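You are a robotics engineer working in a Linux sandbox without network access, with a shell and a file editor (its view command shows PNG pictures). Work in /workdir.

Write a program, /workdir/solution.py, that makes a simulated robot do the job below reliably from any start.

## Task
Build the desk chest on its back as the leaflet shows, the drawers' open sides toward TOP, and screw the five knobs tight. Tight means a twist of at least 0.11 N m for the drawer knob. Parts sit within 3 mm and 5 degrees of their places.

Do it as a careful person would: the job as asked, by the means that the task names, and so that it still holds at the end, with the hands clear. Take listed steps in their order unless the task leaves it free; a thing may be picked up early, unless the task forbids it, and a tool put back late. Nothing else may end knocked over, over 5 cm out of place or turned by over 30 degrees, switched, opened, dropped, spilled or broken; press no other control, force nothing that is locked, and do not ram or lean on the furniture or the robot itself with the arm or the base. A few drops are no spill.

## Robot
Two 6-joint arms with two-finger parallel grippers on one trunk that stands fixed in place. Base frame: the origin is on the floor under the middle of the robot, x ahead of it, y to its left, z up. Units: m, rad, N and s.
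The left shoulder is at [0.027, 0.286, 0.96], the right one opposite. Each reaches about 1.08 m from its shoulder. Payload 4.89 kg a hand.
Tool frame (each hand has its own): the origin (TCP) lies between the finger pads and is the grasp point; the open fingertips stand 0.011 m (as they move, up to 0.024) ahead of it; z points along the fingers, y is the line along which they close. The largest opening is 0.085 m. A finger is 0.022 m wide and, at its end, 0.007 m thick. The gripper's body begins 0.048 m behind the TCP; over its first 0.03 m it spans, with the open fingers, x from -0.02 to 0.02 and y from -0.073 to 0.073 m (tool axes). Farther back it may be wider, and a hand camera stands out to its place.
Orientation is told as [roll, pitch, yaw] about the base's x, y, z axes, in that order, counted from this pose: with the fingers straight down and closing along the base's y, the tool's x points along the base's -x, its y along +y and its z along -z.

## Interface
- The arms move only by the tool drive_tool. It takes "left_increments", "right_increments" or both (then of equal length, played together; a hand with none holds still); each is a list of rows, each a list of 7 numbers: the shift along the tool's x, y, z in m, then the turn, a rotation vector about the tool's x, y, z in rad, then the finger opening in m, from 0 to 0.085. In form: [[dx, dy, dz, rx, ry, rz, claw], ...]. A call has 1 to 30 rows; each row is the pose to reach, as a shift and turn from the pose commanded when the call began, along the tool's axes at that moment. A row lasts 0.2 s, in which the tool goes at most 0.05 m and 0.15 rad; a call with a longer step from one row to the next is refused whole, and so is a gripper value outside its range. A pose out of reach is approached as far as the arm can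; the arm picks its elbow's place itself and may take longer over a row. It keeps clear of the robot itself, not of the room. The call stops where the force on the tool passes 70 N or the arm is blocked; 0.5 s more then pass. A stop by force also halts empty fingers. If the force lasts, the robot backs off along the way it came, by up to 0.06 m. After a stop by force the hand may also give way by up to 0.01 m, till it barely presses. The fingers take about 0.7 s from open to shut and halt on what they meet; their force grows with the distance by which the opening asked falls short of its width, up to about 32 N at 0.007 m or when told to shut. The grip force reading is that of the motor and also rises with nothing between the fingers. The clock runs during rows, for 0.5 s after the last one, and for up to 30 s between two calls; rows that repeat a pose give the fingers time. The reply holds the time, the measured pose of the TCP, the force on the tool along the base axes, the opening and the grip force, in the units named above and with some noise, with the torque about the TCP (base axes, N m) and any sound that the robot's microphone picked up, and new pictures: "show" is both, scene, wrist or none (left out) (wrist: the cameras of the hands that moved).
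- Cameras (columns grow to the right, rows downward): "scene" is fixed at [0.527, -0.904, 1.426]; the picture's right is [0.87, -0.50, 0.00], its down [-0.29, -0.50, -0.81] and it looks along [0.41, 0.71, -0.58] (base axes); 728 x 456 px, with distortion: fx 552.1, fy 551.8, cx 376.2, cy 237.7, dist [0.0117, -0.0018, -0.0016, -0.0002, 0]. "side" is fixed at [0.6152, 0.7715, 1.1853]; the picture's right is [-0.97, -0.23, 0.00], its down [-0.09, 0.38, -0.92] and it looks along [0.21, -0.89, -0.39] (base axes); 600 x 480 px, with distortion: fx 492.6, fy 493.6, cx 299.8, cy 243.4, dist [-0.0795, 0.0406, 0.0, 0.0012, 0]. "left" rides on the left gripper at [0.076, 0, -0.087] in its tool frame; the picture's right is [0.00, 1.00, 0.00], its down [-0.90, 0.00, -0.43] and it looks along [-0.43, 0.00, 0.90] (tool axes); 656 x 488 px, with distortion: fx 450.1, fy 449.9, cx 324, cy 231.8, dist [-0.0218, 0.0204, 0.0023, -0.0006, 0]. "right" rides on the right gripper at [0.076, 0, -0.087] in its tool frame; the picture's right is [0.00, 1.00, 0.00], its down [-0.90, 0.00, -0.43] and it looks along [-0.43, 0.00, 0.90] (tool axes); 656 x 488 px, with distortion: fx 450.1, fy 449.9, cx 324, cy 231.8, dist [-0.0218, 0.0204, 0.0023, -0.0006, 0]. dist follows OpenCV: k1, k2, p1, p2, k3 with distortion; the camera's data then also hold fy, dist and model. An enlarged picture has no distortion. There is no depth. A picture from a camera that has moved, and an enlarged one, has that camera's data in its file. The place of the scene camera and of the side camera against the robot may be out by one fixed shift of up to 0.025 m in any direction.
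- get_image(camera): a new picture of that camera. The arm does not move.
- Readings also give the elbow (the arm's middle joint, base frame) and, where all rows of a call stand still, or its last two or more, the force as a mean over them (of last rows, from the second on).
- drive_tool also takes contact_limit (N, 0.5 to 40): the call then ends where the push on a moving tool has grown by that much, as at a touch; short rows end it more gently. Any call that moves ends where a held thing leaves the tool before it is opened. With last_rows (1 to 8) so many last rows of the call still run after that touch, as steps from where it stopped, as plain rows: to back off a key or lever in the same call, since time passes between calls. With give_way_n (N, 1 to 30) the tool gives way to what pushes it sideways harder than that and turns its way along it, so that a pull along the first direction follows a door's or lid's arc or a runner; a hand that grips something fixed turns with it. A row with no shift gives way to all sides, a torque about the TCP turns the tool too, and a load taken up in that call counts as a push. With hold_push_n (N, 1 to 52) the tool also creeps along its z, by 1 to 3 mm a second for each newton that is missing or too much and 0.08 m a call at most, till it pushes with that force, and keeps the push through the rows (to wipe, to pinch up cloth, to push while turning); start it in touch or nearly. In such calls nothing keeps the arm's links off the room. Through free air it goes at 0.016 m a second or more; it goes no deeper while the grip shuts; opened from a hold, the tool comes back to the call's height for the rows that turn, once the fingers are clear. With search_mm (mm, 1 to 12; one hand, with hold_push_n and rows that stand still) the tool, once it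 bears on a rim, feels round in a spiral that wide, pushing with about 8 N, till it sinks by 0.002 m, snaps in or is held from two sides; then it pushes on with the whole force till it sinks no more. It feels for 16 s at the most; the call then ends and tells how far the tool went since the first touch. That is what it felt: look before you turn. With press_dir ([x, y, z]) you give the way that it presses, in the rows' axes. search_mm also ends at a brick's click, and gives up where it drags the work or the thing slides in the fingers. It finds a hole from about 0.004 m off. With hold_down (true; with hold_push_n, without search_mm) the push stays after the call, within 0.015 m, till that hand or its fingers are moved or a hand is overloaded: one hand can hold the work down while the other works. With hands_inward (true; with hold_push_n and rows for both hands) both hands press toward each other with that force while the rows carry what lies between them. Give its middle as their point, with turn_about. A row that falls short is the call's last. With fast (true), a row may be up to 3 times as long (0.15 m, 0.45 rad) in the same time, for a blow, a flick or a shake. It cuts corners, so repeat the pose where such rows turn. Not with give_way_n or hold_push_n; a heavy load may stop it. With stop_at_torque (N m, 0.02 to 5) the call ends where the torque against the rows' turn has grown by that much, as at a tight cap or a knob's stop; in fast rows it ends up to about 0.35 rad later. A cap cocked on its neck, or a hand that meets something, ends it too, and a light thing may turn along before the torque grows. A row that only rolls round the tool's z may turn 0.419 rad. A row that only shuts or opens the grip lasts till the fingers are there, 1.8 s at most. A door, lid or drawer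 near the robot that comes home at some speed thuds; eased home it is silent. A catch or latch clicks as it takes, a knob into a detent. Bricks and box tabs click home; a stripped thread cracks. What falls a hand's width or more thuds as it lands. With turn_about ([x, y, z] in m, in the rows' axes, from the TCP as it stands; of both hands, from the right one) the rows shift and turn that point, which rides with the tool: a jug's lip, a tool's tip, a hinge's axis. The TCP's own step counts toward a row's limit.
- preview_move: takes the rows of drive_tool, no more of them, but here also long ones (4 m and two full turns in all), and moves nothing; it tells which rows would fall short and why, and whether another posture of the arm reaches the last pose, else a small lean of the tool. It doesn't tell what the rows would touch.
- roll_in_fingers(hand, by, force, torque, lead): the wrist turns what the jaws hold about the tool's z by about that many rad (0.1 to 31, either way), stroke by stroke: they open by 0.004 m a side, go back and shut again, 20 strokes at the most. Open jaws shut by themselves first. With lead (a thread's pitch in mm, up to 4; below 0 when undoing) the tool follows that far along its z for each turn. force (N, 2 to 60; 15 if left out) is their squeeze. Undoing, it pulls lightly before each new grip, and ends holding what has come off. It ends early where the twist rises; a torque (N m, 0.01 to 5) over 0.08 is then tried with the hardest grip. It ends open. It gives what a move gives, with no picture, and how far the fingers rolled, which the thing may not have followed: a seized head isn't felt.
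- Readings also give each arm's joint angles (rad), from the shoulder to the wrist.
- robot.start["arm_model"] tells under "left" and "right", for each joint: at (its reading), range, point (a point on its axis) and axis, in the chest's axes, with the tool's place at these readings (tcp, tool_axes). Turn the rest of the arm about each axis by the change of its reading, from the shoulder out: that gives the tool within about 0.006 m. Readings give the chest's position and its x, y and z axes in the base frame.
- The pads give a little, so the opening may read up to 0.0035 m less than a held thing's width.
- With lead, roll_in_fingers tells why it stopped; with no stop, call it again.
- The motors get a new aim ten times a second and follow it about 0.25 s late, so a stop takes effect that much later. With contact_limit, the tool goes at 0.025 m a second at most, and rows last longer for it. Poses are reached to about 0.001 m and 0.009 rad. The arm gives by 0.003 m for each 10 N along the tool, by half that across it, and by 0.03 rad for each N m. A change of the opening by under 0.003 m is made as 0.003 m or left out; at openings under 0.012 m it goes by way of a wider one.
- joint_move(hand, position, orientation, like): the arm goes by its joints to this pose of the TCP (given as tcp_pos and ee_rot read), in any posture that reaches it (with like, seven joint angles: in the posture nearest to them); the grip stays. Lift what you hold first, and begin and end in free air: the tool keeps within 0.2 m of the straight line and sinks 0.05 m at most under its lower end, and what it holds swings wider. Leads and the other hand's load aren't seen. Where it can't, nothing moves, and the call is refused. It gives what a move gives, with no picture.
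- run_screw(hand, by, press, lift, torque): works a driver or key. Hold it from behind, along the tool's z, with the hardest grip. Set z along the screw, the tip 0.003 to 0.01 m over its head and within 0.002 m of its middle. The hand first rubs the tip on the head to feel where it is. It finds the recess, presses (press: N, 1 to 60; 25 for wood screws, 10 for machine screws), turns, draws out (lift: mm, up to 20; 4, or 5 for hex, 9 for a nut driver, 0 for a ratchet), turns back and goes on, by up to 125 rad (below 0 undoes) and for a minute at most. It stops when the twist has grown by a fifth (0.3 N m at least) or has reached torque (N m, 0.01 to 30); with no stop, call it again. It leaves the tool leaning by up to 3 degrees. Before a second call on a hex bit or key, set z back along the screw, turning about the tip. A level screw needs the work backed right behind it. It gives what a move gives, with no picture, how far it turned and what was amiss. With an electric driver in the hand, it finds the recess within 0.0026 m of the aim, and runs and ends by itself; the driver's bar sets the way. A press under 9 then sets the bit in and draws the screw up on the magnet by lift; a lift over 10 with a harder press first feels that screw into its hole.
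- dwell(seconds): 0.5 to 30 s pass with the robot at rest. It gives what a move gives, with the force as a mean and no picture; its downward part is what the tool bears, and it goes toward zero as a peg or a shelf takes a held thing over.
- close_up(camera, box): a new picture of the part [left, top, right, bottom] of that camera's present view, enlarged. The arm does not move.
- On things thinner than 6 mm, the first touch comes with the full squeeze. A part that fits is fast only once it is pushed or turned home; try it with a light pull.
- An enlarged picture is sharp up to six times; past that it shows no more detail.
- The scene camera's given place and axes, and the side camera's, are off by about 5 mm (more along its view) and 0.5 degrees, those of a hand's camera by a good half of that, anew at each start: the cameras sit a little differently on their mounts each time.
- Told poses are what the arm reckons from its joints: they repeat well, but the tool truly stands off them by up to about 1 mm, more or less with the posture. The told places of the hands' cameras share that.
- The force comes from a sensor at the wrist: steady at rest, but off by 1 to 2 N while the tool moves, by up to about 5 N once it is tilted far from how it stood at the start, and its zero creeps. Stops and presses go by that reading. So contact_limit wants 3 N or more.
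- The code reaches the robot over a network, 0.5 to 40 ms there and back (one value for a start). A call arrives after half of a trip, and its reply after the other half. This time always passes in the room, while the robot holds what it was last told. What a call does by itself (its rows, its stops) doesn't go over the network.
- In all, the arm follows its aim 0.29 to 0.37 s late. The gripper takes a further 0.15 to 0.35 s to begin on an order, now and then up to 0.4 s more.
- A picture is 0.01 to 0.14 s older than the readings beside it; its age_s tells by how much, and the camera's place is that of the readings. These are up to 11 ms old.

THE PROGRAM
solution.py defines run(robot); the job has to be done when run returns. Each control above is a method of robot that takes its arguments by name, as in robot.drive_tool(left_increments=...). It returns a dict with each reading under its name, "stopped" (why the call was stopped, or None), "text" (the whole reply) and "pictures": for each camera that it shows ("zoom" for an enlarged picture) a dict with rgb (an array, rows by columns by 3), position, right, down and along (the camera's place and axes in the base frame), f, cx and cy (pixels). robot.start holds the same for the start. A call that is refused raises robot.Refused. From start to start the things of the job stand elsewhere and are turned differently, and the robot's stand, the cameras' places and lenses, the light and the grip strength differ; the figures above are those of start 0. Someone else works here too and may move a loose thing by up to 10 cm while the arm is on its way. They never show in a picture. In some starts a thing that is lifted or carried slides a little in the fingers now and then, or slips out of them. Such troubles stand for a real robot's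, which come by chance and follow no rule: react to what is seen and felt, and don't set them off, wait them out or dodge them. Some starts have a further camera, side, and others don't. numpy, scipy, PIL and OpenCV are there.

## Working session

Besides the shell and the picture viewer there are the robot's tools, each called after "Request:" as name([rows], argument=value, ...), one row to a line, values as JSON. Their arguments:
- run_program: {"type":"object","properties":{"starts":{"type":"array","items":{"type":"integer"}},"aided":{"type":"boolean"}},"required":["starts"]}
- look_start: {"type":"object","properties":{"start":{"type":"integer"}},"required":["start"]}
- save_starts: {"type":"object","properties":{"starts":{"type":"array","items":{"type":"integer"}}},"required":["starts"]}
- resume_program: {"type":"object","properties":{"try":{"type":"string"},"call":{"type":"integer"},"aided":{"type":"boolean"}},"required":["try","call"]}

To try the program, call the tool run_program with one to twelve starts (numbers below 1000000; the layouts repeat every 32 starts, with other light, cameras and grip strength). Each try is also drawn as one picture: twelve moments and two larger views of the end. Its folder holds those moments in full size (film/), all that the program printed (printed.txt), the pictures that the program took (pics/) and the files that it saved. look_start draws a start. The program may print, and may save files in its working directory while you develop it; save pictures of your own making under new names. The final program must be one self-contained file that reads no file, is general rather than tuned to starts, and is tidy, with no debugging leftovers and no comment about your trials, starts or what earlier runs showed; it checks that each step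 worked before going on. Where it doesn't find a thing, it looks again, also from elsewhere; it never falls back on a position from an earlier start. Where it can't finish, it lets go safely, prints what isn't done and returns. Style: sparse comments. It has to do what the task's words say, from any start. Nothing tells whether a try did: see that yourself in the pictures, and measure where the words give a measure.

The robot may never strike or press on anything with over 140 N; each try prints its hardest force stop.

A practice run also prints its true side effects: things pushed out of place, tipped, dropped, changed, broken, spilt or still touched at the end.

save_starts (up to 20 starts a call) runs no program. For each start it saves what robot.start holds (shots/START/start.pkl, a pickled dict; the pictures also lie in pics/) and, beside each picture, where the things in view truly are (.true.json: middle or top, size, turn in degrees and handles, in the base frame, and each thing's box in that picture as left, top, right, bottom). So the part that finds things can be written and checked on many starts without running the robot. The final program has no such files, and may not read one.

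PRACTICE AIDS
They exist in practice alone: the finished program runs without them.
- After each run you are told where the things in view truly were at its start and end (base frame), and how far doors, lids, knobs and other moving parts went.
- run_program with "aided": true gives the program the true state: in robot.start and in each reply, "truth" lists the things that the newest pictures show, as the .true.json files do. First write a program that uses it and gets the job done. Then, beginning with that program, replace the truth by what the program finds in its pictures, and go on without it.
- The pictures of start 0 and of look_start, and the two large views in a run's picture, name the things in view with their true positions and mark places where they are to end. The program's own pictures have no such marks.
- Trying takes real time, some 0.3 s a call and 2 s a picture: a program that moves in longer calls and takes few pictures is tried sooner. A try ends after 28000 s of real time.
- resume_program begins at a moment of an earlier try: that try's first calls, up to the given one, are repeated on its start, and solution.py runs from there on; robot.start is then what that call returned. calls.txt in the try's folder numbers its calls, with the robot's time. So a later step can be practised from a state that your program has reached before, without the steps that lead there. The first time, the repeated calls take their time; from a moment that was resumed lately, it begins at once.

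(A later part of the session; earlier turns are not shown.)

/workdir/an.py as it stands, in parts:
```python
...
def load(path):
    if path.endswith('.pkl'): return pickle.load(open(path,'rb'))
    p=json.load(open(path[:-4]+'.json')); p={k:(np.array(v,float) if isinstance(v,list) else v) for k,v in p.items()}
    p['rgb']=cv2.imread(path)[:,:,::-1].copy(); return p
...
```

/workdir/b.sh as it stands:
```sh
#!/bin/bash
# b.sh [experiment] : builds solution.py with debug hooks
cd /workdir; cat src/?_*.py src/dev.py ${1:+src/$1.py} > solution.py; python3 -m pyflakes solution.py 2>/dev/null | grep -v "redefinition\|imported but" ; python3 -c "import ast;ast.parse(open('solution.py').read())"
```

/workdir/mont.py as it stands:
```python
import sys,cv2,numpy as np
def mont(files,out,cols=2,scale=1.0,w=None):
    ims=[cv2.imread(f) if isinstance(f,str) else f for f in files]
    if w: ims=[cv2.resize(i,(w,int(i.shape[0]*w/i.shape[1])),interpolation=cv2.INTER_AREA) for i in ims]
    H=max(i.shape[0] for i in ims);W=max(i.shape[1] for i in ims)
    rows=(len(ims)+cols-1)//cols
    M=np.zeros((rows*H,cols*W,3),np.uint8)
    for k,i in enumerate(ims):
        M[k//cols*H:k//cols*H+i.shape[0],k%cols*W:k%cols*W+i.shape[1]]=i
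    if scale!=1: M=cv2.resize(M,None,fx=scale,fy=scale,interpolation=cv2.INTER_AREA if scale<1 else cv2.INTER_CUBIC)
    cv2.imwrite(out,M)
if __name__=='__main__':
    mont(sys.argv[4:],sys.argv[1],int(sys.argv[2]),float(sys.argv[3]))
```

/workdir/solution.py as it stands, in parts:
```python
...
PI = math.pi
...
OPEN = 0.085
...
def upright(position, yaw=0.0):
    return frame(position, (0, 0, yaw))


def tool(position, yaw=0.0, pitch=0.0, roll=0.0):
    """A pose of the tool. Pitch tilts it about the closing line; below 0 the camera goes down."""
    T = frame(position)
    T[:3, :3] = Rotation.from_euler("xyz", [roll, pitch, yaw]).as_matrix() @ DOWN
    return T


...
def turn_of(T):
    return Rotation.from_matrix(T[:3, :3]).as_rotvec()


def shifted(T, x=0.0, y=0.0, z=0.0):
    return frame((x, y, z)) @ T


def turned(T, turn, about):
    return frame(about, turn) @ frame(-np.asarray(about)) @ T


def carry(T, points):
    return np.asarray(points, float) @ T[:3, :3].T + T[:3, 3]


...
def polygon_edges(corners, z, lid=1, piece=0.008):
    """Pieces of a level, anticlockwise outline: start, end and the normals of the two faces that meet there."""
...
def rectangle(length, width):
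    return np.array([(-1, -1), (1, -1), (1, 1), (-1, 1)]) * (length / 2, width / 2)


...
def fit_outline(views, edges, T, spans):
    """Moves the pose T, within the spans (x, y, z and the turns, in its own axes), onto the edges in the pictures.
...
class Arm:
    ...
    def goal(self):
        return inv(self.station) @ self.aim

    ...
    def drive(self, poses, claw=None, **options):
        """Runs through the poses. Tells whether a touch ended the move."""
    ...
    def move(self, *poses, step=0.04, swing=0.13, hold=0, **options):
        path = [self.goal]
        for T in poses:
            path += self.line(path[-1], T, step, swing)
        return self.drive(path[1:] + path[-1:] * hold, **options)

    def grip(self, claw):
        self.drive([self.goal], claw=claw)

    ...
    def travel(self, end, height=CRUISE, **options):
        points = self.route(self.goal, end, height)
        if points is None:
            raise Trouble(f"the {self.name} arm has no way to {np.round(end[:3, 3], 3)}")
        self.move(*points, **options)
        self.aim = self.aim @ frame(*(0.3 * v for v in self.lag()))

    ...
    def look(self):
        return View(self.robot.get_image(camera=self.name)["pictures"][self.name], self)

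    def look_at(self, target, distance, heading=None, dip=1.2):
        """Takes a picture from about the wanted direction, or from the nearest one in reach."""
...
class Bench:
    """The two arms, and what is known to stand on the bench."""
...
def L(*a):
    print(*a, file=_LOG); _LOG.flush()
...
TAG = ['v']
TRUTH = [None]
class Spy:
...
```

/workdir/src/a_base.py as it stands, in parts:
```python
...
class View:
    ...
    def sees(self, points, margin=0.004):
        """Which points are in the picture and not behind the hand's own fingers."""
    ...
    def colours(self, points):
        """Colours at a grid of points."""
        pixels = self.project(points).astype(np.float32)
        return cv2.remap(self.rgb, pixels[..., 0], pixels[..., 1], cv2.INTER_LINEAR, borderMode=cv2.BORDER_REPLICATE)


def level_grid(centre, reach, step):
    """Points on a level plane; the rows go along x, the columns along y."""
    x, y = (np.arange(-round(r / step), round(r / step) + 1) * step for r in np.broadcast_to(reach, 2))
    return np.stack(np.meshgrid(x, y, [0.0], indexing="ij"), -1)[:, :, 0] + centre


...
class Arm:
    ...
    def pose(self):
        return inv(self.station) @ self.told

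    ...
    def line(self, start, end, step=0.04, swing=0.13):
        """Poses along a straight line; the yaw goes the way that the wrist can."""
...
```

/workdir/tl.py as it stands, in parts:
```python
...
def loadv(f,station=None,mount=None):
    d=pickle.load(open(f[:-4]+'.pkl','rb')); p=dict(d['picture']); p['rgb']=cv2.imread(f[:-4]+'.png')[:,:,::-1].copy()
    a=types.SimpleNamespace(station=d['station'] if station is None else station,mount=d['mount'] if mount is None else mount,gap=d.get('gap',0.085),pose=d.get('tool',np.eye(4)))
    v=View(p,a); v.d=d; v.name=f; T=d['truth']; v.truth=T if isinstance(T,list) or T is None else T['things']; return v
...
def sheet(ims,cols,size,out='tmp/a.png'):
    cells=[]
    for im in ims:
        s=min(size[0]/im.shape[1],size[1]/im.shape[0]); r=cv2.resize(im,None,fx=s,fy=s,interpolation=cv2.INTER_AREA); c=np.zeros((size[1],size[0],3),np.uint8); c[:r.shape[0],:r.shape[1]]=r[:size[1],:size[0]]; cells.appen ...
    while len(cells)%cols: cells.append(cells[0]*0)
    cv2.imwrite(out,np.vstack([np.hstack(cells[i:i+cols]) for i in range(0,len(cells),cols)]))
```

Request:
run_program(starts=[12,8], aided=true)

```text
start 12: the program ran to its end; ended at 77 s after 56 calls; force stops 0; side effects: none; picture: runs/024_start12/film.png
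truly, at the start (base frame, m): chest side middle [0.74, 0.37, 0.789], turned 90.0 degrees; chest side middle [0.739, 0.315, 0.789], turned -90.0 degrees; chest top middle [0.91, 0.27, 0.787], turned -90.0 degrees; chest shelf middle [0.96, 0.27, 0.787], turned -90.0 degrees; chest floor middle [0.86, 0.27, 0.787], turned -90.0 degrees; drawer divider middle [0.785, 0.26, 0.786], turned -90.0 degrees; drawer divider middle [0.785, 0.208, 0.786], turned -90.0 degrees; drawer divider middle [0.785, 0.156, 0.786], turned -90.0 degrees; chest foot middle [0.69, 0.245, 0.787], turned -90.0 degrees; chest foot middle [0.69, 0.175, 0.787], turned -90.0 degrees; small drawer middle [0.682, -0.163, 0.787], turned 160.0 degrees; small drawer middle [0.859, -0.322, 0.787], turned -25.0 degrees; small drawer middle [0.826, -0.481, 0.787], turned 55.0 degrees; wide drawer middle [1.0, -0.278, 0.787], turned 91.0 degrees; wide drawer middle [1.01, -0.452, 0.787], turned -129.0 degrees; drawer knob middle [0.696, -0.09, 0.751], turned -8.0 degrees
truly, at the end (base frame, m): chest side middle [0.74, 0.37, 0.789], turned 90.0 degrees; chest side middle [0.78, -0.142, 0.759], turned -123.0 degrees; chest top middle [0.91, 0.27, 0.787], turned -90.0 degrees; chest shelf middle [0.96, 0.27, 0.787], turned -90.0 degrees; chest floor middle [0.86, 0.27, 0.787], turned -90.0 degrees; drawer divider middle [0.785, 0.26, 0.786], turned -90.0 degrees; drawer divider middle [0.785, 0.208, 0.786], turned -90.0 degrees; drawer divider middle [0.785, 0.156, 0.786], turned -90.0 degrees; chest foot middle [0.69, 0.245, 0.787], turned -90.0 degrees; chest foot middle [0.69, 0.175, 0.787], turned -90.0 degrees; small drawer middle [0.68, -0.171, 0.787], turned 153.0 degrees; small drawer middle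 [0.859, -0.322, 0.787], turned -25.0 degrees; small drawer middle [0.826, -0.481, 0.787], turned 55.0 degrees; wide drawer middle [1.0, -0.278, 0.787], turned 91.0 degrees; wide drawer middle [1.01, -0.452, 0.787], turned -129.0 degrees; drawer knob middle [0.696, -0.09, 0.751], turned -8.0 degrees
FAIL the left arm stopped: stopped in row 14 (left hand): the held thing left the tool; the commanded pose is now the measured one

start 8: the program ran to its end; ended at 422 s after 255 calls; force stops 0; side effects: none; picture: runs/024_start8/film.png
truly, at the start (base frame, m): chest side middle [0.74, 0.32, 0.789], turned 90.0 degrees; chest side middle [0.739, 0.265, 0.789], turned -90.0 degrees; chest top middle [0.91, 0.22, 0.787], turned -90.0 degrees; chest shelf middle [0.96, 0.22, 0.787], turned -90.0 degrees; chest floor middle [0.86, 0.22, 0.787], turned -90.0 degrees; drawer divider middle [0.785, 0.21, 0.786], turned -90.0 degrees; drawer divider middle [0.785, 0.158, 0.786], turned -90.0 degrees; drawer divider middle [0.785, 0.106, 0.786], turned -90.0 degrees; chest foot middle [0.69, 0.195, 0.787], turned -90.0 degrees; chest foot middle [0.69, 0.125, 0.787], turned -90.0 degrees; small drawer middle [1.012, -0.58, 0.787], turned -56.0 degrees; small drawer middle [0.691, -0.423, 0.787], turned 25.0 degrees; small drawer middle [0.8, -0.639, 0.787], turned -92.0 degrees; wide drawer middle [0.996, -0.308, 0.787], turned -177.0 degrees; wide drawer middle [1.119, -0.372, 0.787], turned -57.0 degrees; drawer knob middle [0.93, -0.366, 0.751], turned -86.0 degrees
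truly, at the end (base frame, m): chest side middle [0.849, 0.023, 0.79], turned 90.0 degrees; chest side middle [0.849, -0.224, 0.79], turned -90.0 degrees; chest top middle [0.781, -0.1, 0.792], turned -90.0 degrees; chest shelf middle [0.844, -0.1, 0.792], turned -90.0 degrees; chest floor middle [0.907, -0.1, 0.792], turned -90.0 degrees; drawer divider middle [0.875, -0.1, 0.792], turned -90.0 degrees; drawer divider middle [0.812, -0.059, 0.792], turned -90.0 degrees; drawer divider middle [0.812, -0.141, 0.792], turned -90.0 degrees; chest foot middle [0.936, 0.023, 0.792], turned -90.0 degrees; chest foot middle [0.935, -0.225, 0.792], turned -90.0 degrees; small drawer middle [1.012, -0.58, 0.787], turned -56.0 degrees; small drawer middle [0.691, -0.423, 0.787], turned 25.0 degrees; small drawer middle [0.8, -0.639, 0.787], turned -92.0 degrees; wide drawer middle [0.996, -0.308, 0.787], turned -177.0 degrees; wide drawer middle [1.119, -0.372, 0.787], turned -57.0 degrees; drawer knob middle [0.93, -0.366, 0.751], turned -86.0 degrees
```

```bash
cd /workdir; for d in runs/024*; do echo $d; grep "^OVER" $d/log.txt | cut -c1-130; grep -B3 "^FAIL" $d/log.txt | cut -c1-200 | grep -v "^FAIL"; done
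```

```text
runs/024_start12
  53 l t73 4 [-0.1292  0.3654  0.1071] [ 0.  -0.5 -0. ] e [ 0.3  0.4  0.1 -3.5  0.8  1.7] F [ 0.5  0.2 -1.2] M [-0.01  0.1  -0.05] g 0.014 m0.364  
  54 l t74 4 [-0.1295  0.3654  0.1998] [ 0.  -0.5 -0. ] e [-0.   0.4 -0.2 -3.5  1.8  1.7] F [ 0.2 -0.1 -0.7] M [0.02 0.08 0.  ] g 0.014 m0.344  
  55 l t77 16 [-0.0196 -0.1227  0.1834] [ 0.  -0.5 -0. ] e [ 0.1  0.8 73.3 -0.   3.   3.6] F [0.9 0.6 0.6] M [-0.06  0.15 -0.05] g 0.0 m0.023 stopped in row 14 (left hand): the held thing left the too
runs/024_start8
OVER right side right hold [-0.02    0.     -0.0054] [ 0.  -0.4  0. ] truth-belief [-2.4  0.2 -0.6] yaw -90.0 tilt 0
OVER left side left hold [ 0.0003  0.     -0.0049] [ 0.  -0.1  0. ] truth-belief [0.3 1.  0.8] yaw 90.0 tilt 180
OVER floor left hold [ 0.0255  0.     -0.0183] [0.  0.8 0. ] truth-belief [ 0.5  0.3 -4.5] yaw -90.0 tilt 2
OVER top left hold [ 0.0018  0.     -0.0199] [0.   0.19 0.  ] truth-belief [ 0.6  0.7 -2.4] yaw -90.0 tilt 0
OVER shelf left hold [-0.0002  0.     -0.0197] [0.   0.49 0.  ] truth-belief [  0.3   0.7 -15. ] yaw -90.0 tilt 0
OVER right divider right hold [ 0.0006  0.     -0.008 ] [ 0.  -0.2  0. ] truth-belief [-1.7  0.4 -0.2] yaw -91.0 tilt 2
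OVER left divider left hold [ 0.      0.     -0.0071] [ 0.  -0.2  0. ] truth-belief [0.5 0.2 0.1] yaw -90.0 tilt 0
OVER lower divider left hold [ 0.0002  0.     -0.0087] [ 0.  -0.4  0. ] truth-belief [0.  0.7 0.1] yaw -90.0 tilt 0
OVER right foot right hold [-0.0001  0.     -0.0016] [ 0.   -0.19  0.  ] truth-belief [-1.4  0.6  0. ] yaw -90.0 tilt 0
OVER left foot left hold [ 0.0003  0.     -0.0011] [ 0.  -0.4  0. ] truth-belief [0.6 0.5 0.8] yaw -90.0 tilt 0
```

```bash
cd /workdir
cat > tmp/t8.py <<'E'
from tl import *
ims=[]
for r,z in (('023_start1',0),('023_start9',0),('023_start5',0),('023_start5',0.018)):
    fs=sorted(glob.glob(f'runs/{r}/*.png')); fs=[f for f in fs if '_cal' in f or '_sur' in f or '_in_' in f]
    if z: fs=[f for f in fs if int(f.split('/')[-1][:3])>36 or '_in_' in f][-25:]
    grid=level_grid((0.05,0,z),(0.4,0.75),0.0025); st=[]
    for f in fs:
        v=loadv(f); c=v.colours(grid); m=v.sees(grid,0.012)&(((grid-v.pose[:3,3])@v.pose[:3,2])>0.05); c[~m]=np.nan; st.append(c)
    im=np.nan_to_num(np.nanmedian(st,0)).astype(np.uint8)[::-1,::-1,::-1].copy()
    for x in np.arange(-0.3,0.45,0.1):
        i=int(round((0.45-x)/0.0025)); cv2.line(im,(0,i),(8,i),(255,255,255)); cv2.putText(im,'%.1f'%x,(10,i+4),0,0.35,(255,255,255))
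    for y in np.arange(-0.7,0.75,0.1):
        j=int(round((0.75-y)/0.0025)); cv2.line(im,(j,0),(j,8),(255,255,255)); cv2.putText(im,'%.1f'%y,(j-10,20),0,0.35,(255,255,255))
    ims.append(im)
sheet(ims,2,(640,342))
E
python3 tmp/t8.py 2>&1 | grep -v Warn | tail -3; python3 -c "import mujoco" 2>&1 | tail -1; python3 -c "import cv2,numpy,scipy;print(cv2.__version__,numpy.__version__,scipy.__version__, hasattr(cv2,'createLineSegmentDetector'))"
```

```text
  im=np.nan_to_num(np.nanmedian(st,0)).astype(np.uint8)[::-1,::-1,::-1].copy()
4.12.0 2.3.5 1.16.1 True
```

```bash
cd /workdir && python3 -c "import mujoco; print(mujoco.__version__)"; python3 -m pip list 2>/dev/null | tr -s ' ' | tr '\n' ';' | cut -c1-900
```

```text
3.10.0
```

View /workdir/tmp/a.png

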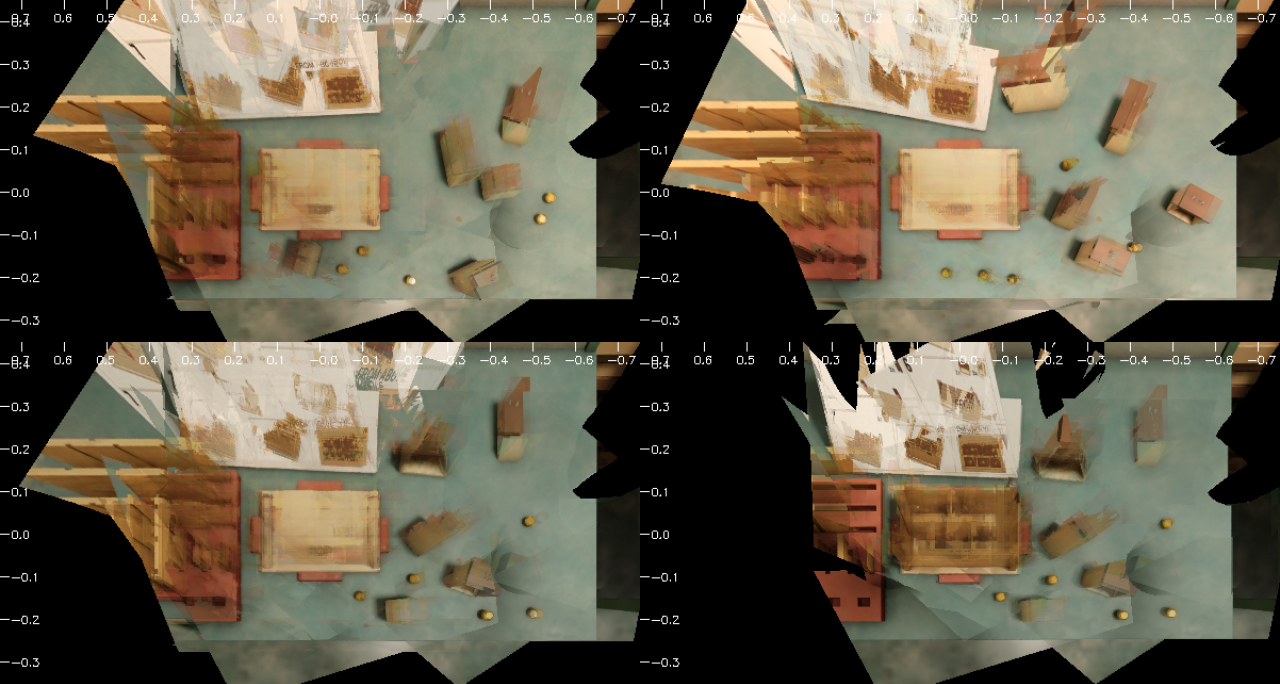

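```bash
cd /workdir && cat > tmp/t9.py <<'E'
from tl import *
fs=sorted(glob.glob('runs/023_start2/*_in_*.png'))
def rect(f,c,r,z,step=0.0001):
    v=loadv(f); g=level_grid((*c,z),r,step); im=v.colours(g).astype(np.uint8)[::-1,::-1,::-1].copy()
    for k in range(-200,200,5):
        i=int(round((c[0]+r[0]-k/1000)/step)); j=int(round((c[1]+r[1]-k/1000)/step))
        cv2.line(im,(0,i),(6,i),(255,255,0)); cv2.line(im,(j,0),(j,6),(255,255,0))
        if k%10==0: cv2.putText(im,str(k),(8,i+4),0,0.35,(255,255,0)); cv2.putText(im,str(k),(j-10,18),0,0.35,(255,255,0))
    return im
ims=[rect(fs[1],(0.068,0.1235),(0.03,0.02),0.095),rect(fs[9],(0.073,0.1235),(0.03,0.02),0.095),rect(fs[4],(-0.037,0.04),(0.042,0.028),0.095,0.00014),rect(fs[9],(-0.037,0.04),(0.042,0.028),0.095,0.00014)]
sheet(ims,4,(340,510))
E
python3 tmp/t9.py; python3 mont.py tmp/b.png 5 0.4 runs/024_start8/*over*.png
```

```text
(no output)
```

View /workdir/tmp/a.png

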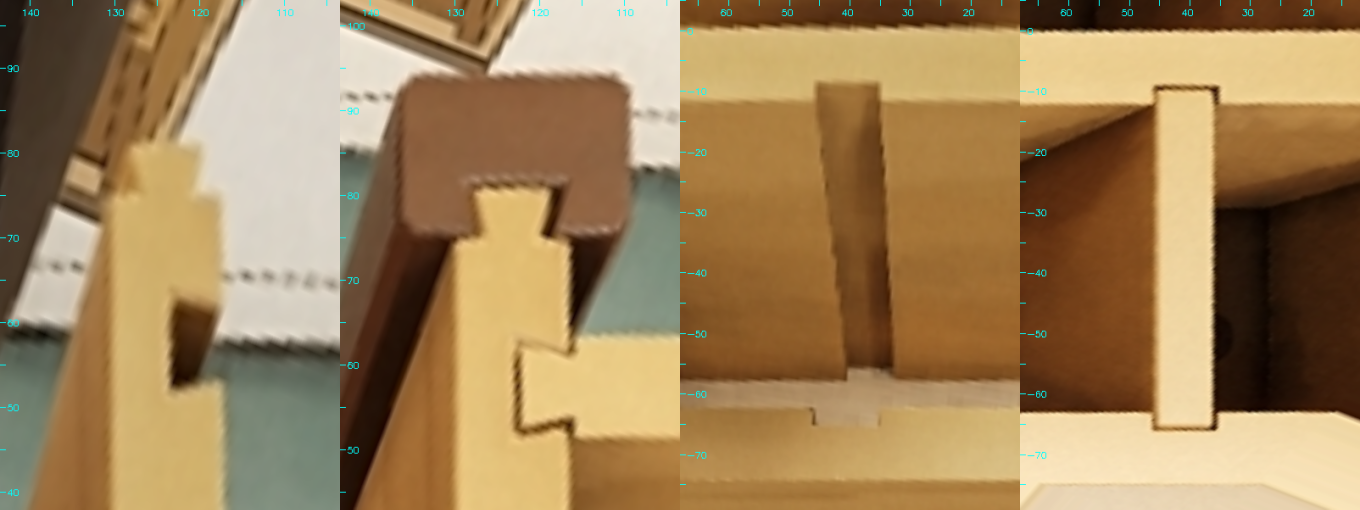

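View /workdir/tmp/b.png

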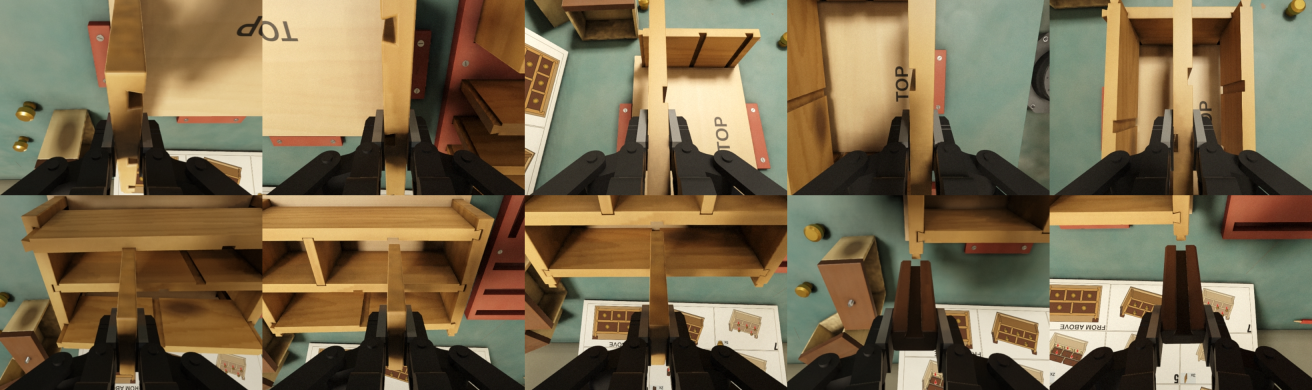

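```bash
cd /workdir
cat > rv.sh <<'E'
#!/bin/bash
# rv.sh run : appends the arms' frames (from the run's last views) to solution.py
cd /workdir; python3 - "$1" <<'P'
import sys,pickle,glob,numpy as np
st=[pickle.load(open(sorted(glob.glob(f'runs/{sys.argv[1]}/*_{h}.pkl'))[-1],'rb')) for h in 'lr']
open('solution.py','a').write('\nFRAMES = %r\n'%[(d['station'].tolist(),d['mount'].tolist()) for d in st])
P
E
chmod +x rv.sh; cat > src/x5.py <<'E'

def run(robot):
    robot = Spy(robot); b = Bench(robot)
    for a, st in zip(b.arms, FRAMES): a.station, a.mount = map(np.array, st)
    arm = b.left; arm.claw = OPEN
    P = upright((0.023, 0.319, 0.030), PI / 2)
    E = polygon_edges(rectangle(0.233, 0.085), 0)
    def see():
        vs = [arm.look_at(P[:3, 3], 0.33, s, 1.2) for s in (-0.4, 0.4)]
        T, share = fit_outline(vs, E, P, (0.008, 0.008, 0, 0, 0, 0.06))
        L('SEE', T[:3, 3], turn_of(T), share, [t for t in TRUTH[0] if 'shelf' in t['name']]); return T
    for trial, (push, yawerr) in enumerate(((0.002, 0), (0.002, 0.02))):
        P = see()
        H = P @ upright((0.03, 0, 0), PI + yawerr)
        def at(y, depth, roll):   # y: finger A's pad beyond the edge; A at the tool's -y
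            T = H @ tool((0, y, 0.011 - depth))
            return turned(T, H[:3, 0] * roll, carry(T, (0, -0.0425, 0.011)))
        arm.travel(at(-0.003, -0.02, 0.08), 0.15)
        arm.move(at(-0.003, 0.004, 0.08), step=0.005, contact_limit=8)
        arm.move(at(push, 0.004, 0.08), step=0.001)
        arm.drive([at(push + 0.0002 * k, 0.004, 0.08 - 0.01 * k) for k in range(1, 9)] + [at(push + 0.0016, 0.004, 0)] * 2)
        for d in (0.007, 0.010): arm.move(at(push + 0.0016, d, 0), step=0.001, hold=2)
        TAG[0] = 'pinch'; arm.look()
        arm.grip(0); arm.move(shifted(arm.goal, z=0.02), step=0.005, hold=2); arm.look()
        L([t for t in TRUTH[0] if 'shelf' in t['name']])
        arm.move(shifted(arm.goal, z=-0.02), step=0.005, contact_limit=5); arm.grip(OPEN); arm.move(shifted(arm.goal, z=0.03), step=0.003)
    for press in (0.002, 0.005):
        P = see(); L('DRAG', press)
        T = P @ tool((0, 0, 0.011), PI / 2 * 3)
        arm.travel(shifted(T, z=0.02), 0.15); arm.move(shifted(T, z=-0.004), step=0.002, contact_limit=4)
        T = shifted(arm.goal, z=-press); arm.move(T, hold=2)
        arm.move(shifted(T, x=0.015), step=0.003)
        arm.move(turned(arm.goal, (0, 0, 0.15), arm.goal[:3, 3]), swing=0.03)
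        arm.move(shifted(arm.goal, z=0.03))
    see()
E
./b.sh x5; ./rv.sh 023_start12; tail -3 runs/023_start12/calls.txt
```

```text
121 191.8 s drive_tool
122 193.2 s drive_tool
123 193.2 s get_image
```

Request:
resume_program(try="023_start12", call=122, aided=true)

```text
start 12: the program crashed; ended at 247 s after 30 calls; force stops 0; side effects: wc shelf1 is still touched; picture: runs/025_start12/film.png
truly, at the start (base frame, m): chest side middle [0.74, 0.37, 0.789], turned 90.0 degrees; chest side middle [0.739, 0.315, 0.789], turned -90.0 degrees; chest top middle [0.91, 0.27, 0.787], turned -90.0 degrees; chest shelf middle [0.96, 0.27, 0.787], turned -90.0 degrees; chest floor middle [0.86, 0.27, 0.787], turned -90.0 degrees; drawer divider middle [0.785, 0.26, 0.786], turned -90.0 degrees; drawer divider middle [0.785, 0.208, 0.786], turned -90.0 degrees; drawer divider middle [0.785, 0.156, 0.786], turned -90.0 degrees; chest foot middle [0.69, 0.245, 0.787], turned -90.0 degrees; chest foot middle [0.69, 0.175, 0.787], turned -90.0 degrees; small drawer middle [0.682, -0.163, 0.787], turned 160.0 degrees; small drawer middle [0.859, -0.322, 0.787], turned -25.0 degrees; small drawer middle [0.826, -0.481, 0.787], turned 55.0 degrees; wide drawer middle [1.0, -0.278, 0.787], turned 91.0 degrees; wide drawer middle [1.01, -0.452, 0.787], turned -129.0 degrees; drawer knob middle [0.696, -0.09, 0.751], turned -8.0 degrees
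truly, at the end (base frame, m): chest side middle [0.849, 0.074, 0.79], turned 90.0 degrees; chest side middle [0.85, -0.173, 0.79], turned -90.0 degrees; chest top middle [0.782, -0.05, 0.792], turned -90.0 degrees; chest shelf middle [0.897, 0.268, 0.764], turned -91.0 degrees; chest floor middle [0.908, -0.05, 0.792], turned -90.0 degrees; drawer divider middle [0.785, 0.26, 0.786], turned -90.0 degrees; drawer divider middle [0.785, 0.208, 0.786], turned -90.0 degrees; drawer divider middle [0.785, 0.156, 0.786], turned -90.0 degrees; chest foot middle [0.69, 0.245, 0.787], turned -90.0 degrees; chest foot middle [0.69, 0.175, 0.787], turned -90.0 degrees; small drawer middle [0.682, -0.163, 0.787], turned 160.0 degrees; small drawer middle [0.859, -0.322, 0.787], turned -25.0 degrees; small drawer middle [0.826, -0.481, 0.787], turned 55.0 degrees; wide drawer middle [1.0, -0.278, 0.787], turned 91.0 degrees; wide drawer middle [1.01, -0.452, 0.787], turned -129.0 degrees; drawer knob middle [0.696, -0.09, 0.751], turned -8.0 degrees
Traceback (most recent call last):
  File "solution.py", line 1286, in run
    arm.grip(0); arm.move(shifted(arm.goal, z=0.02), step=0.005, hold=2); arm.look()
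                 ~~~~~~~~^^^^^^^^^^^^^^^^^^^^^^^^^^^^^^^^^^^^^^^^^^^^^^^
  File "solution.py", line 339, in move
    return self.drive(path[1:] + path[-1:] * hold, **options)
           ~~~~~~~~~~^^^^^^^^^^^^^^^^^^^^^^^^^^^^^^^^^^^^^^^^
  File "solution.py", line 1257, in _drv
    return _drive(self, poses, claw, **o)
  File "solution.py", line 332, in drive
    raise Trouble(f"the {self.name} arm stopped: {self.reply['stopped']}")
<run_path>.Trouble: the left arm stopped: stopped in row 7 (left hand): the held thing left the tool; the commanded pose is now the measured one
```

```bash
cd /workdir && d=$(ls -d runs/* | tail -1); cut -c1-160 $d/log.txt | sed "s/'size.*'yaw'/yaw/"
```

```text
  1 l t198 18 [-0.0228  0.3382  0.2455] [-0.4   0.07 -0.  ] e [ 0.4 -0.3  0.2 -2.8 -0.3  0.4] F [-0.1 -0.4 -1. ] M [ 0.09  0.01 -0.01] g 0.0848 m0.080  
  3 l t200 9 [-0.0233  0.2992  0.2452] [0.4  0.07 0.  ] e [-0.1 -0.2 -0.1  1.   0.7  0.1] F [ 0.2 -0.4 -0.9] M [ 0.06  0.06 -0.02] g 0.0848 m0.076  
SEE [0.0231 0.3251 0.03  ] [0.    0.    1.573] 0.8625 [{'name': 'chest shelf', 'centre': [0.872, 0.269, 0.764], yaw: -90.0, 'ti
  5 l t204 19 [0.0192 0.3546 0.0646] [-1.57  0.    0.08] e [ 0.2 -0.5  0.2  0.4 -1.4 -2.3] F [-0.6 -0.5 -0.2] M [ 0.08 -0.09 -0.  ] g 0.0848 m0.126  
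  6 l t206 5 [0.0192 0.3554 0.0399] [-1.57  0.    0.08] e [ 0.2  0.4 -0.5  0.4 -1.4 -2.3] F [-0.3  0.1 -0. ] M [-0.   -0.05  0.01] g 0.0848 m0.129  
  7 l t208 6 [0.0233 0.3547 0.0405] [-1.57  0.    0.08] e [-0.7 -0.4  0.1  0.4 -1.4 -2.3] F [-1.  -0.4 -0.4] M [ 0.07 -0.04 -0.01] g 0.0853 m0.124  
  8 l t210 10 [0.0258 0.3548 0.037 ] [-1.57 -0.   -0.  ] e [-0.8 -0.3  0.  -0.6  4.6 -4.3] F [-0.3 -0.9 -0.4] M [ 0.08 -0.05 -0.05] g 0.0853 m0.101  
  9 l t212 6 [0.0259 0.3549 0.0344] [-1.57 -0.   -0.  ] e [-0.7 -0.2  0.4 -0.6  4.6 -2.3] F [-0.5 -0.8 -0.1] M [ 0.1  -0.08 -0.03] g 0.0853 m0.101  
  10 l t214 6 [0.0266 0.3549 0.0311] [-1.57 -0.   -0.  ] e [-0.1 -0.2  0.1 -2.6  4.6 -4.3] F [-1.  -0.5 -0.3] M [ 0.07  0.04 -0.01] g 0.0853 m0.101  
  12 l t215 1 [0.0268 0.355  0.0312] [-1.57 -0.    0.  ] e [ 0.2 -0.1  0.2 -1.7 -0.3  1.7] F [-0.4 -0.4  0.9] M [ 0.13 -0.1  -0.02] g 0.0853 m0.102  
  13 l t218 7 [0.0263 0.3553 0.0507] [-1.57  0.   -0.  ] e [-0.3  0.2 -0.3  0.3  3.7  0.7] F [-0.2 -0.5 -2.7] M [ 0.14 -0.02 -0.01] g 0.0853 m0.100  
[{'name': 'chest shelf', 'centre': [0.875, 0.269, 0.783], yaw: -91.0, 'tilt': 90, 'foot_top_z': [0.777, 0.789]}]
  15 l t219 4 [0.0266 0.3549 0.0312] [-1.57 -0.   -0.  ] e [-0.  -0.2  0.2 -1.7  1.7  0.7] F [-0.4 -0.4 -1. ] M [ 0.17 -0.08  0.04] g 0.0853 m0.102  
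  16 l t220 1 [0.0268 0.3551 0.0304] [-1.57 -0.   -0.  ] e [ 0.2  0.  -0.6 -1.7  1.7  0.7] F [ 0.1 -0.4 -0.2] M [ 0.06 -0.03  0.02] g 0.0853 m0.101  
  17 l t223 10 [0.026  0.3546 0.0606] [-1.57 -0.   -0.  ] e [-0.6 -0.5 -0.4 -1.7  1.7  0.7] F [-0.1 -0.8 -1.5] M [ 0.1   0.02 -0.02] g 0.0853 m0.099  
  18 l t227 15 [-0.023   0.3449  0.2453] [-0.4   0.07  0.  ] e [ 0.   0.3  0.  -0.1 -1.5  4.2] F [-0.5 -0.6 -1.2] M [ 0.09 -0.06 -0.02] g 0.0853 m0.082  
  20 l t229 9 [-0.0228  0.3053  0.2446] [0.4  0.07 0.  ] e [ 0.3 -0.2 -0.7  2.8  1.5  2.9] F [-0.6 -0.5 -1. ] M [ 0.05 -0.07 -0.01] g 0.0853 m0.077  
SEE [0.0258 0.3251 0.03  ] [0.    0.    1.561] 0.8625 [{'name': 'chest shelf', 'centre': [0.875, 0.269, 0.764], yaw: -91.0, 'ti
  22 l t234 19 [0.0221 0.3549 0.0646] [-1.56  0.    0.08] e [ 0.1 -0.1  0.2  3.4  1.7  1.7] F [ 0.2 -0.5 -0. ] M [0.08 0.03 0.01] g 0.0853 m0.122  
  23 l t235 5 [0.0222 0.3548 0.0405] [-1.56  0.    0.08] e [ 0.2 -0.2  0.1  4.4  0.7  3.7] F [-0.4 -0.8 -0.3] M [ 0.12 -0.04  0.02] g 0.0853 m0.125  
  24 l t237 5 [0.0266 0.3555 0.0399] [-1.56  0.    0.08] e [-0.4  0.4 -0.5  3.3  2.7  1.7] F [-0.4 -0.5 -0.4] M [ 0.1 -0.   0. ] g 0.0853 m0.120  
  25 l t240 10 [0.0296 0.3551 0.0389] [-1.56  0.    0.01] e [-0.  -0.   1.9  0.5 -9.4 -0.3] F [-2.1 -0.8  3.9] M [ 0.2  -0.35 -0.  ] g 0.0856 m0.101  
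  26 l t241 6 [0.0297 0.355  0.0384] [-1.56  0.    0.01] e [  0.1  -0.1   4.4   2.5 -14.4   1.7] F [-5.3 -0.7  9. ] M [ 0.23 -0.45 -0.  ] g 0.0856 m0.102  
  27 l t243 6 [0.0297 0.3551 0.0381] [-1.56  0.    0.02] e [  0.1  -0.    7.1   2.6 -16.4   1.7] F [-3.6 -0.8 12.5] M [ 0.25 -0.39 -0.  ] g 0.0856 m0.102  
  29 l t244 1 [0.0297 0.3547 0.039 ] [-1.56  0.    0.02] e [  0.1  -0.4   8.    3.5 -19.3  -0.4] F [-7.5 -1.4 14.2] M [ 0.28 -0.62  0.02] g 0.0853 m0.103  
  30 l t247 7 [0.0293 0.3552 0.0547] [-1.56 -0.    0.  ] e [-0.3  0.1  3.7 -1.6 -2.4 -3.3] F [-0.1 -0.9  1.4] M [ 0.16 -0.01  0.  ] g 0.0 m0.098 stopped in row 
```

```bash
cd /workdir && ls -la . src tmp | head -100 && wc -l src/*.py && cat b.sh rs.sh rv.sh
```

```text
.:
total 148
drwxr-xr-x  8 agent agent  4096 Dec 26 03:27 .
drwxr-xr-x 22 root  root   4096 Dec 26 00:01 ..
-rw-r--r--  1 agent agent  2126 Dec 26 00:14 an.py
-rwxr-xr-x  1 agent agent   287 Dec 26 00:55 b.sh
-rw-r--r--  1 agent agent  2690 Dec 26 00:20 ba.py
-rw-r--r--  1 agent agent  1495 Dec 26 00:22 ba2.py
-rw-r--r--  1 agent agent  4450 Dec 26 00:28 core0.py
-rw-r--r--  1 agent agent  1245 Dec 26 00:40 exp.py
-rw-r--r--  1 agent agent   726 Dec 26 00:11 mont.py
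drwxr-xr-x  2 agent agent  4096 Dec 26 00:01 pics
-rw-r--r--  1 agent agent  1045 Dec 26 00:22 reach.py
-rwxr-xr-x  1 agent agent   348 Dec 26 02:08 rs.sh
drwxr-xr-x 45 agent agent  4096 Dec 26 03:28 runs
-rwxr-xr-x  1 agent agent   370 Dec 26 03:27 rv.sh
drwxr-xr-x 18 agent agent  4096 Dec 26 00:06 shots
-rw-r--r--  1 agent agent 62443 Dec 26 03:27 solution.py
drwxr-xr-x  2 agent agent  4096 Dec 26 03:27 src
drwxr-xr-x  3 agent agent  4096 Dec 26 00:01 start0
-rw-r--r--  1 agent agent  1965 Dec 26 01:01 tl.py
drwxr-xr-x  2 agent agent  4096 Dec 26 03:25 tmp

src:
total 108
drwxr-xr-x 2 agent agent  4096 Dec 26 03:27 .
drwxr-xr-x 8 agent agent  4096 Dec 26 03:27 ..
-rw-r--r-- 1 agent agent 17770 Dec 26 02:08 a_base.py
-rw-r--r-- 1 agent agent  5145 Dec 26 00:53 b_station.py
-rw-r--r-- 1 agent agent  5295 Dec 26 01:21 c_loose.py
-rw-r--r-- 1 agent agent  8768 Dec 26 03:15 d_carcass.py
-rw-r--r-- 1 agent agent  1970 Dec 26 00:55 dev.py
-rw-r--r-- 1 agent agent  9189 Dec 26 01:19 e_drawers.py
-rw-r--r-- 1 agent agent  8548 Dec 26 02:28 f_knobs.py
-rw-r--r-- 1 agent agent  2506 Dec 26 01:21 g_job.py
-rw-r--r-- 1 agent agent   970 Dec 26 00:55 x1.py
-rw-r--r-- 1 agent agent  1251 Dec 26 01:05 x2.py
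-rw-r--r-- 1 agent agent  3765 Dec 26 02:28 x3.py
-rw-r--r-- 1 agent agent  3773 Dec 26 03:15 x4.py
-rw-r--r-- 1 agent agent  2057 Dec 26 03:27 x5.py

tmp:
total 11220
drwxr-xr-x 2 agent agent    4096 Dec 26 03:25 .
drwxr-xr-x 8 agent agent    4096 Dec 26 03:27 ..
-rw-r--r-- 1 agent agent  643666 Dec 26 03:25 a.png
-rw-r--r-- 1 agent agent  770183 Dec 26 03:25 b.png
-rw-r--r-- 1 agent agent 1565249 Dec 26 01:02 c.png
-rw-r--r-- 1 agent agent     448 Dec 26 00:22 cal1.npy
-rw-r--r-- 1 agent agent    8762 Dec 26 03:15 d_carcass_v1.py
-rw-r--r-- 1 agent agent     601 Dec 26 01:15 l.txt
-rw-r--r-- 1 agent agent 2958736 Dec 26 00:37 m.png
-rw-r--r-- 1 agent agent 1051067 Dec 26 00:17 m2.png
-rw-r--r-- 1 agent agent 1186108 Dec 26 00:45 m_hand.png
-rw-r--r-- 1 agent agent 3231085 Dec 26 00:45 m_scene.png
-rw-r--r-- 1 agent agent    1400 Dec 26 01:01 t1.py
-rw-r--r-- 1 agent agent    1294 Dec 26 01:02 t2.py
-rw-r--r-- 1 agent agent    1533 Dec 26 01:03 t3.py
-rw-r--r-- 1 agent agent     514 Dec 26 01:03 t4.py
-rw-r--r-- 1 agent agent     681 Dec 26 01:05 t5.py
-rw-r--r-- 1 agent agent    1558 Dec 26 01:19 t6.py
-rw-r--r-- 1 agent agent    1235 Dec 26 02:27 t7.py
-rw-r--r-- 1 agent agent     975 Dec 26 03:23 t8.py
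-rw-r--r-- 1 agent agent     764 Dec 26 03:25 t9.py
  402 src/a_base.py
  105 src/b_station.py
  110 src/c_loose.py
  192 src/d_carcass.py
   41 src/dev.py
  178 src/e_drawers.py
  176 src/f_knobs.py
   58 src/g_job.py
   21 src/x1.py
   26 src/x2.py
   71 src/x3.py
   71 src/x4.py
   35 src/x5.py
 1486 total
#!/bin/bash
# b.sh [experiment] : builds solution.py with debug hooks
cd /workdir; cat src/?_*.py src/dev.py ${1:+src/$1.py} > solution.py; python3 -m pyflakes solution.py 2>/dev/null | grep -v "redefinition\|imported but" ; python3 -c "import ast;ast.parse(open('solution.py').read())"
#!/bin/bash
# rs.sh run state : appends the saved state to solution.py for resume_program
cd /workdir; python3 - "$1" "$2" <<'P'
import sys,pickle,numpy as np
st=pickle.load(open(f'runs/{sys.argv[1]}/state_{sys.argv[2]}.pkl','rb'))
open('solution.py','a').write('\nRESUME = %r\n'%((sys.argv[2],[[np.array(v).tolist() for v in a] for a in st]),))
P
#!/bin/bash
# rv.sh run : appends the arms' frames (from the run's last views) to solution.py
cd /workdir; python3 - "$1" <<'P'
import sys,pickle,glob,numpy as np
st=[pickle.load(open(sorted(glob.glob(f'runs/{sys.argv[1]}/*_{h}.pkl'))[-1],'rb')) for h in 'lr']
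open('solution.py','a').write('\nFRAMES = %r\n'%[(d['station'].tolist(),d['mount'].tolist()) for d in st])
P
```

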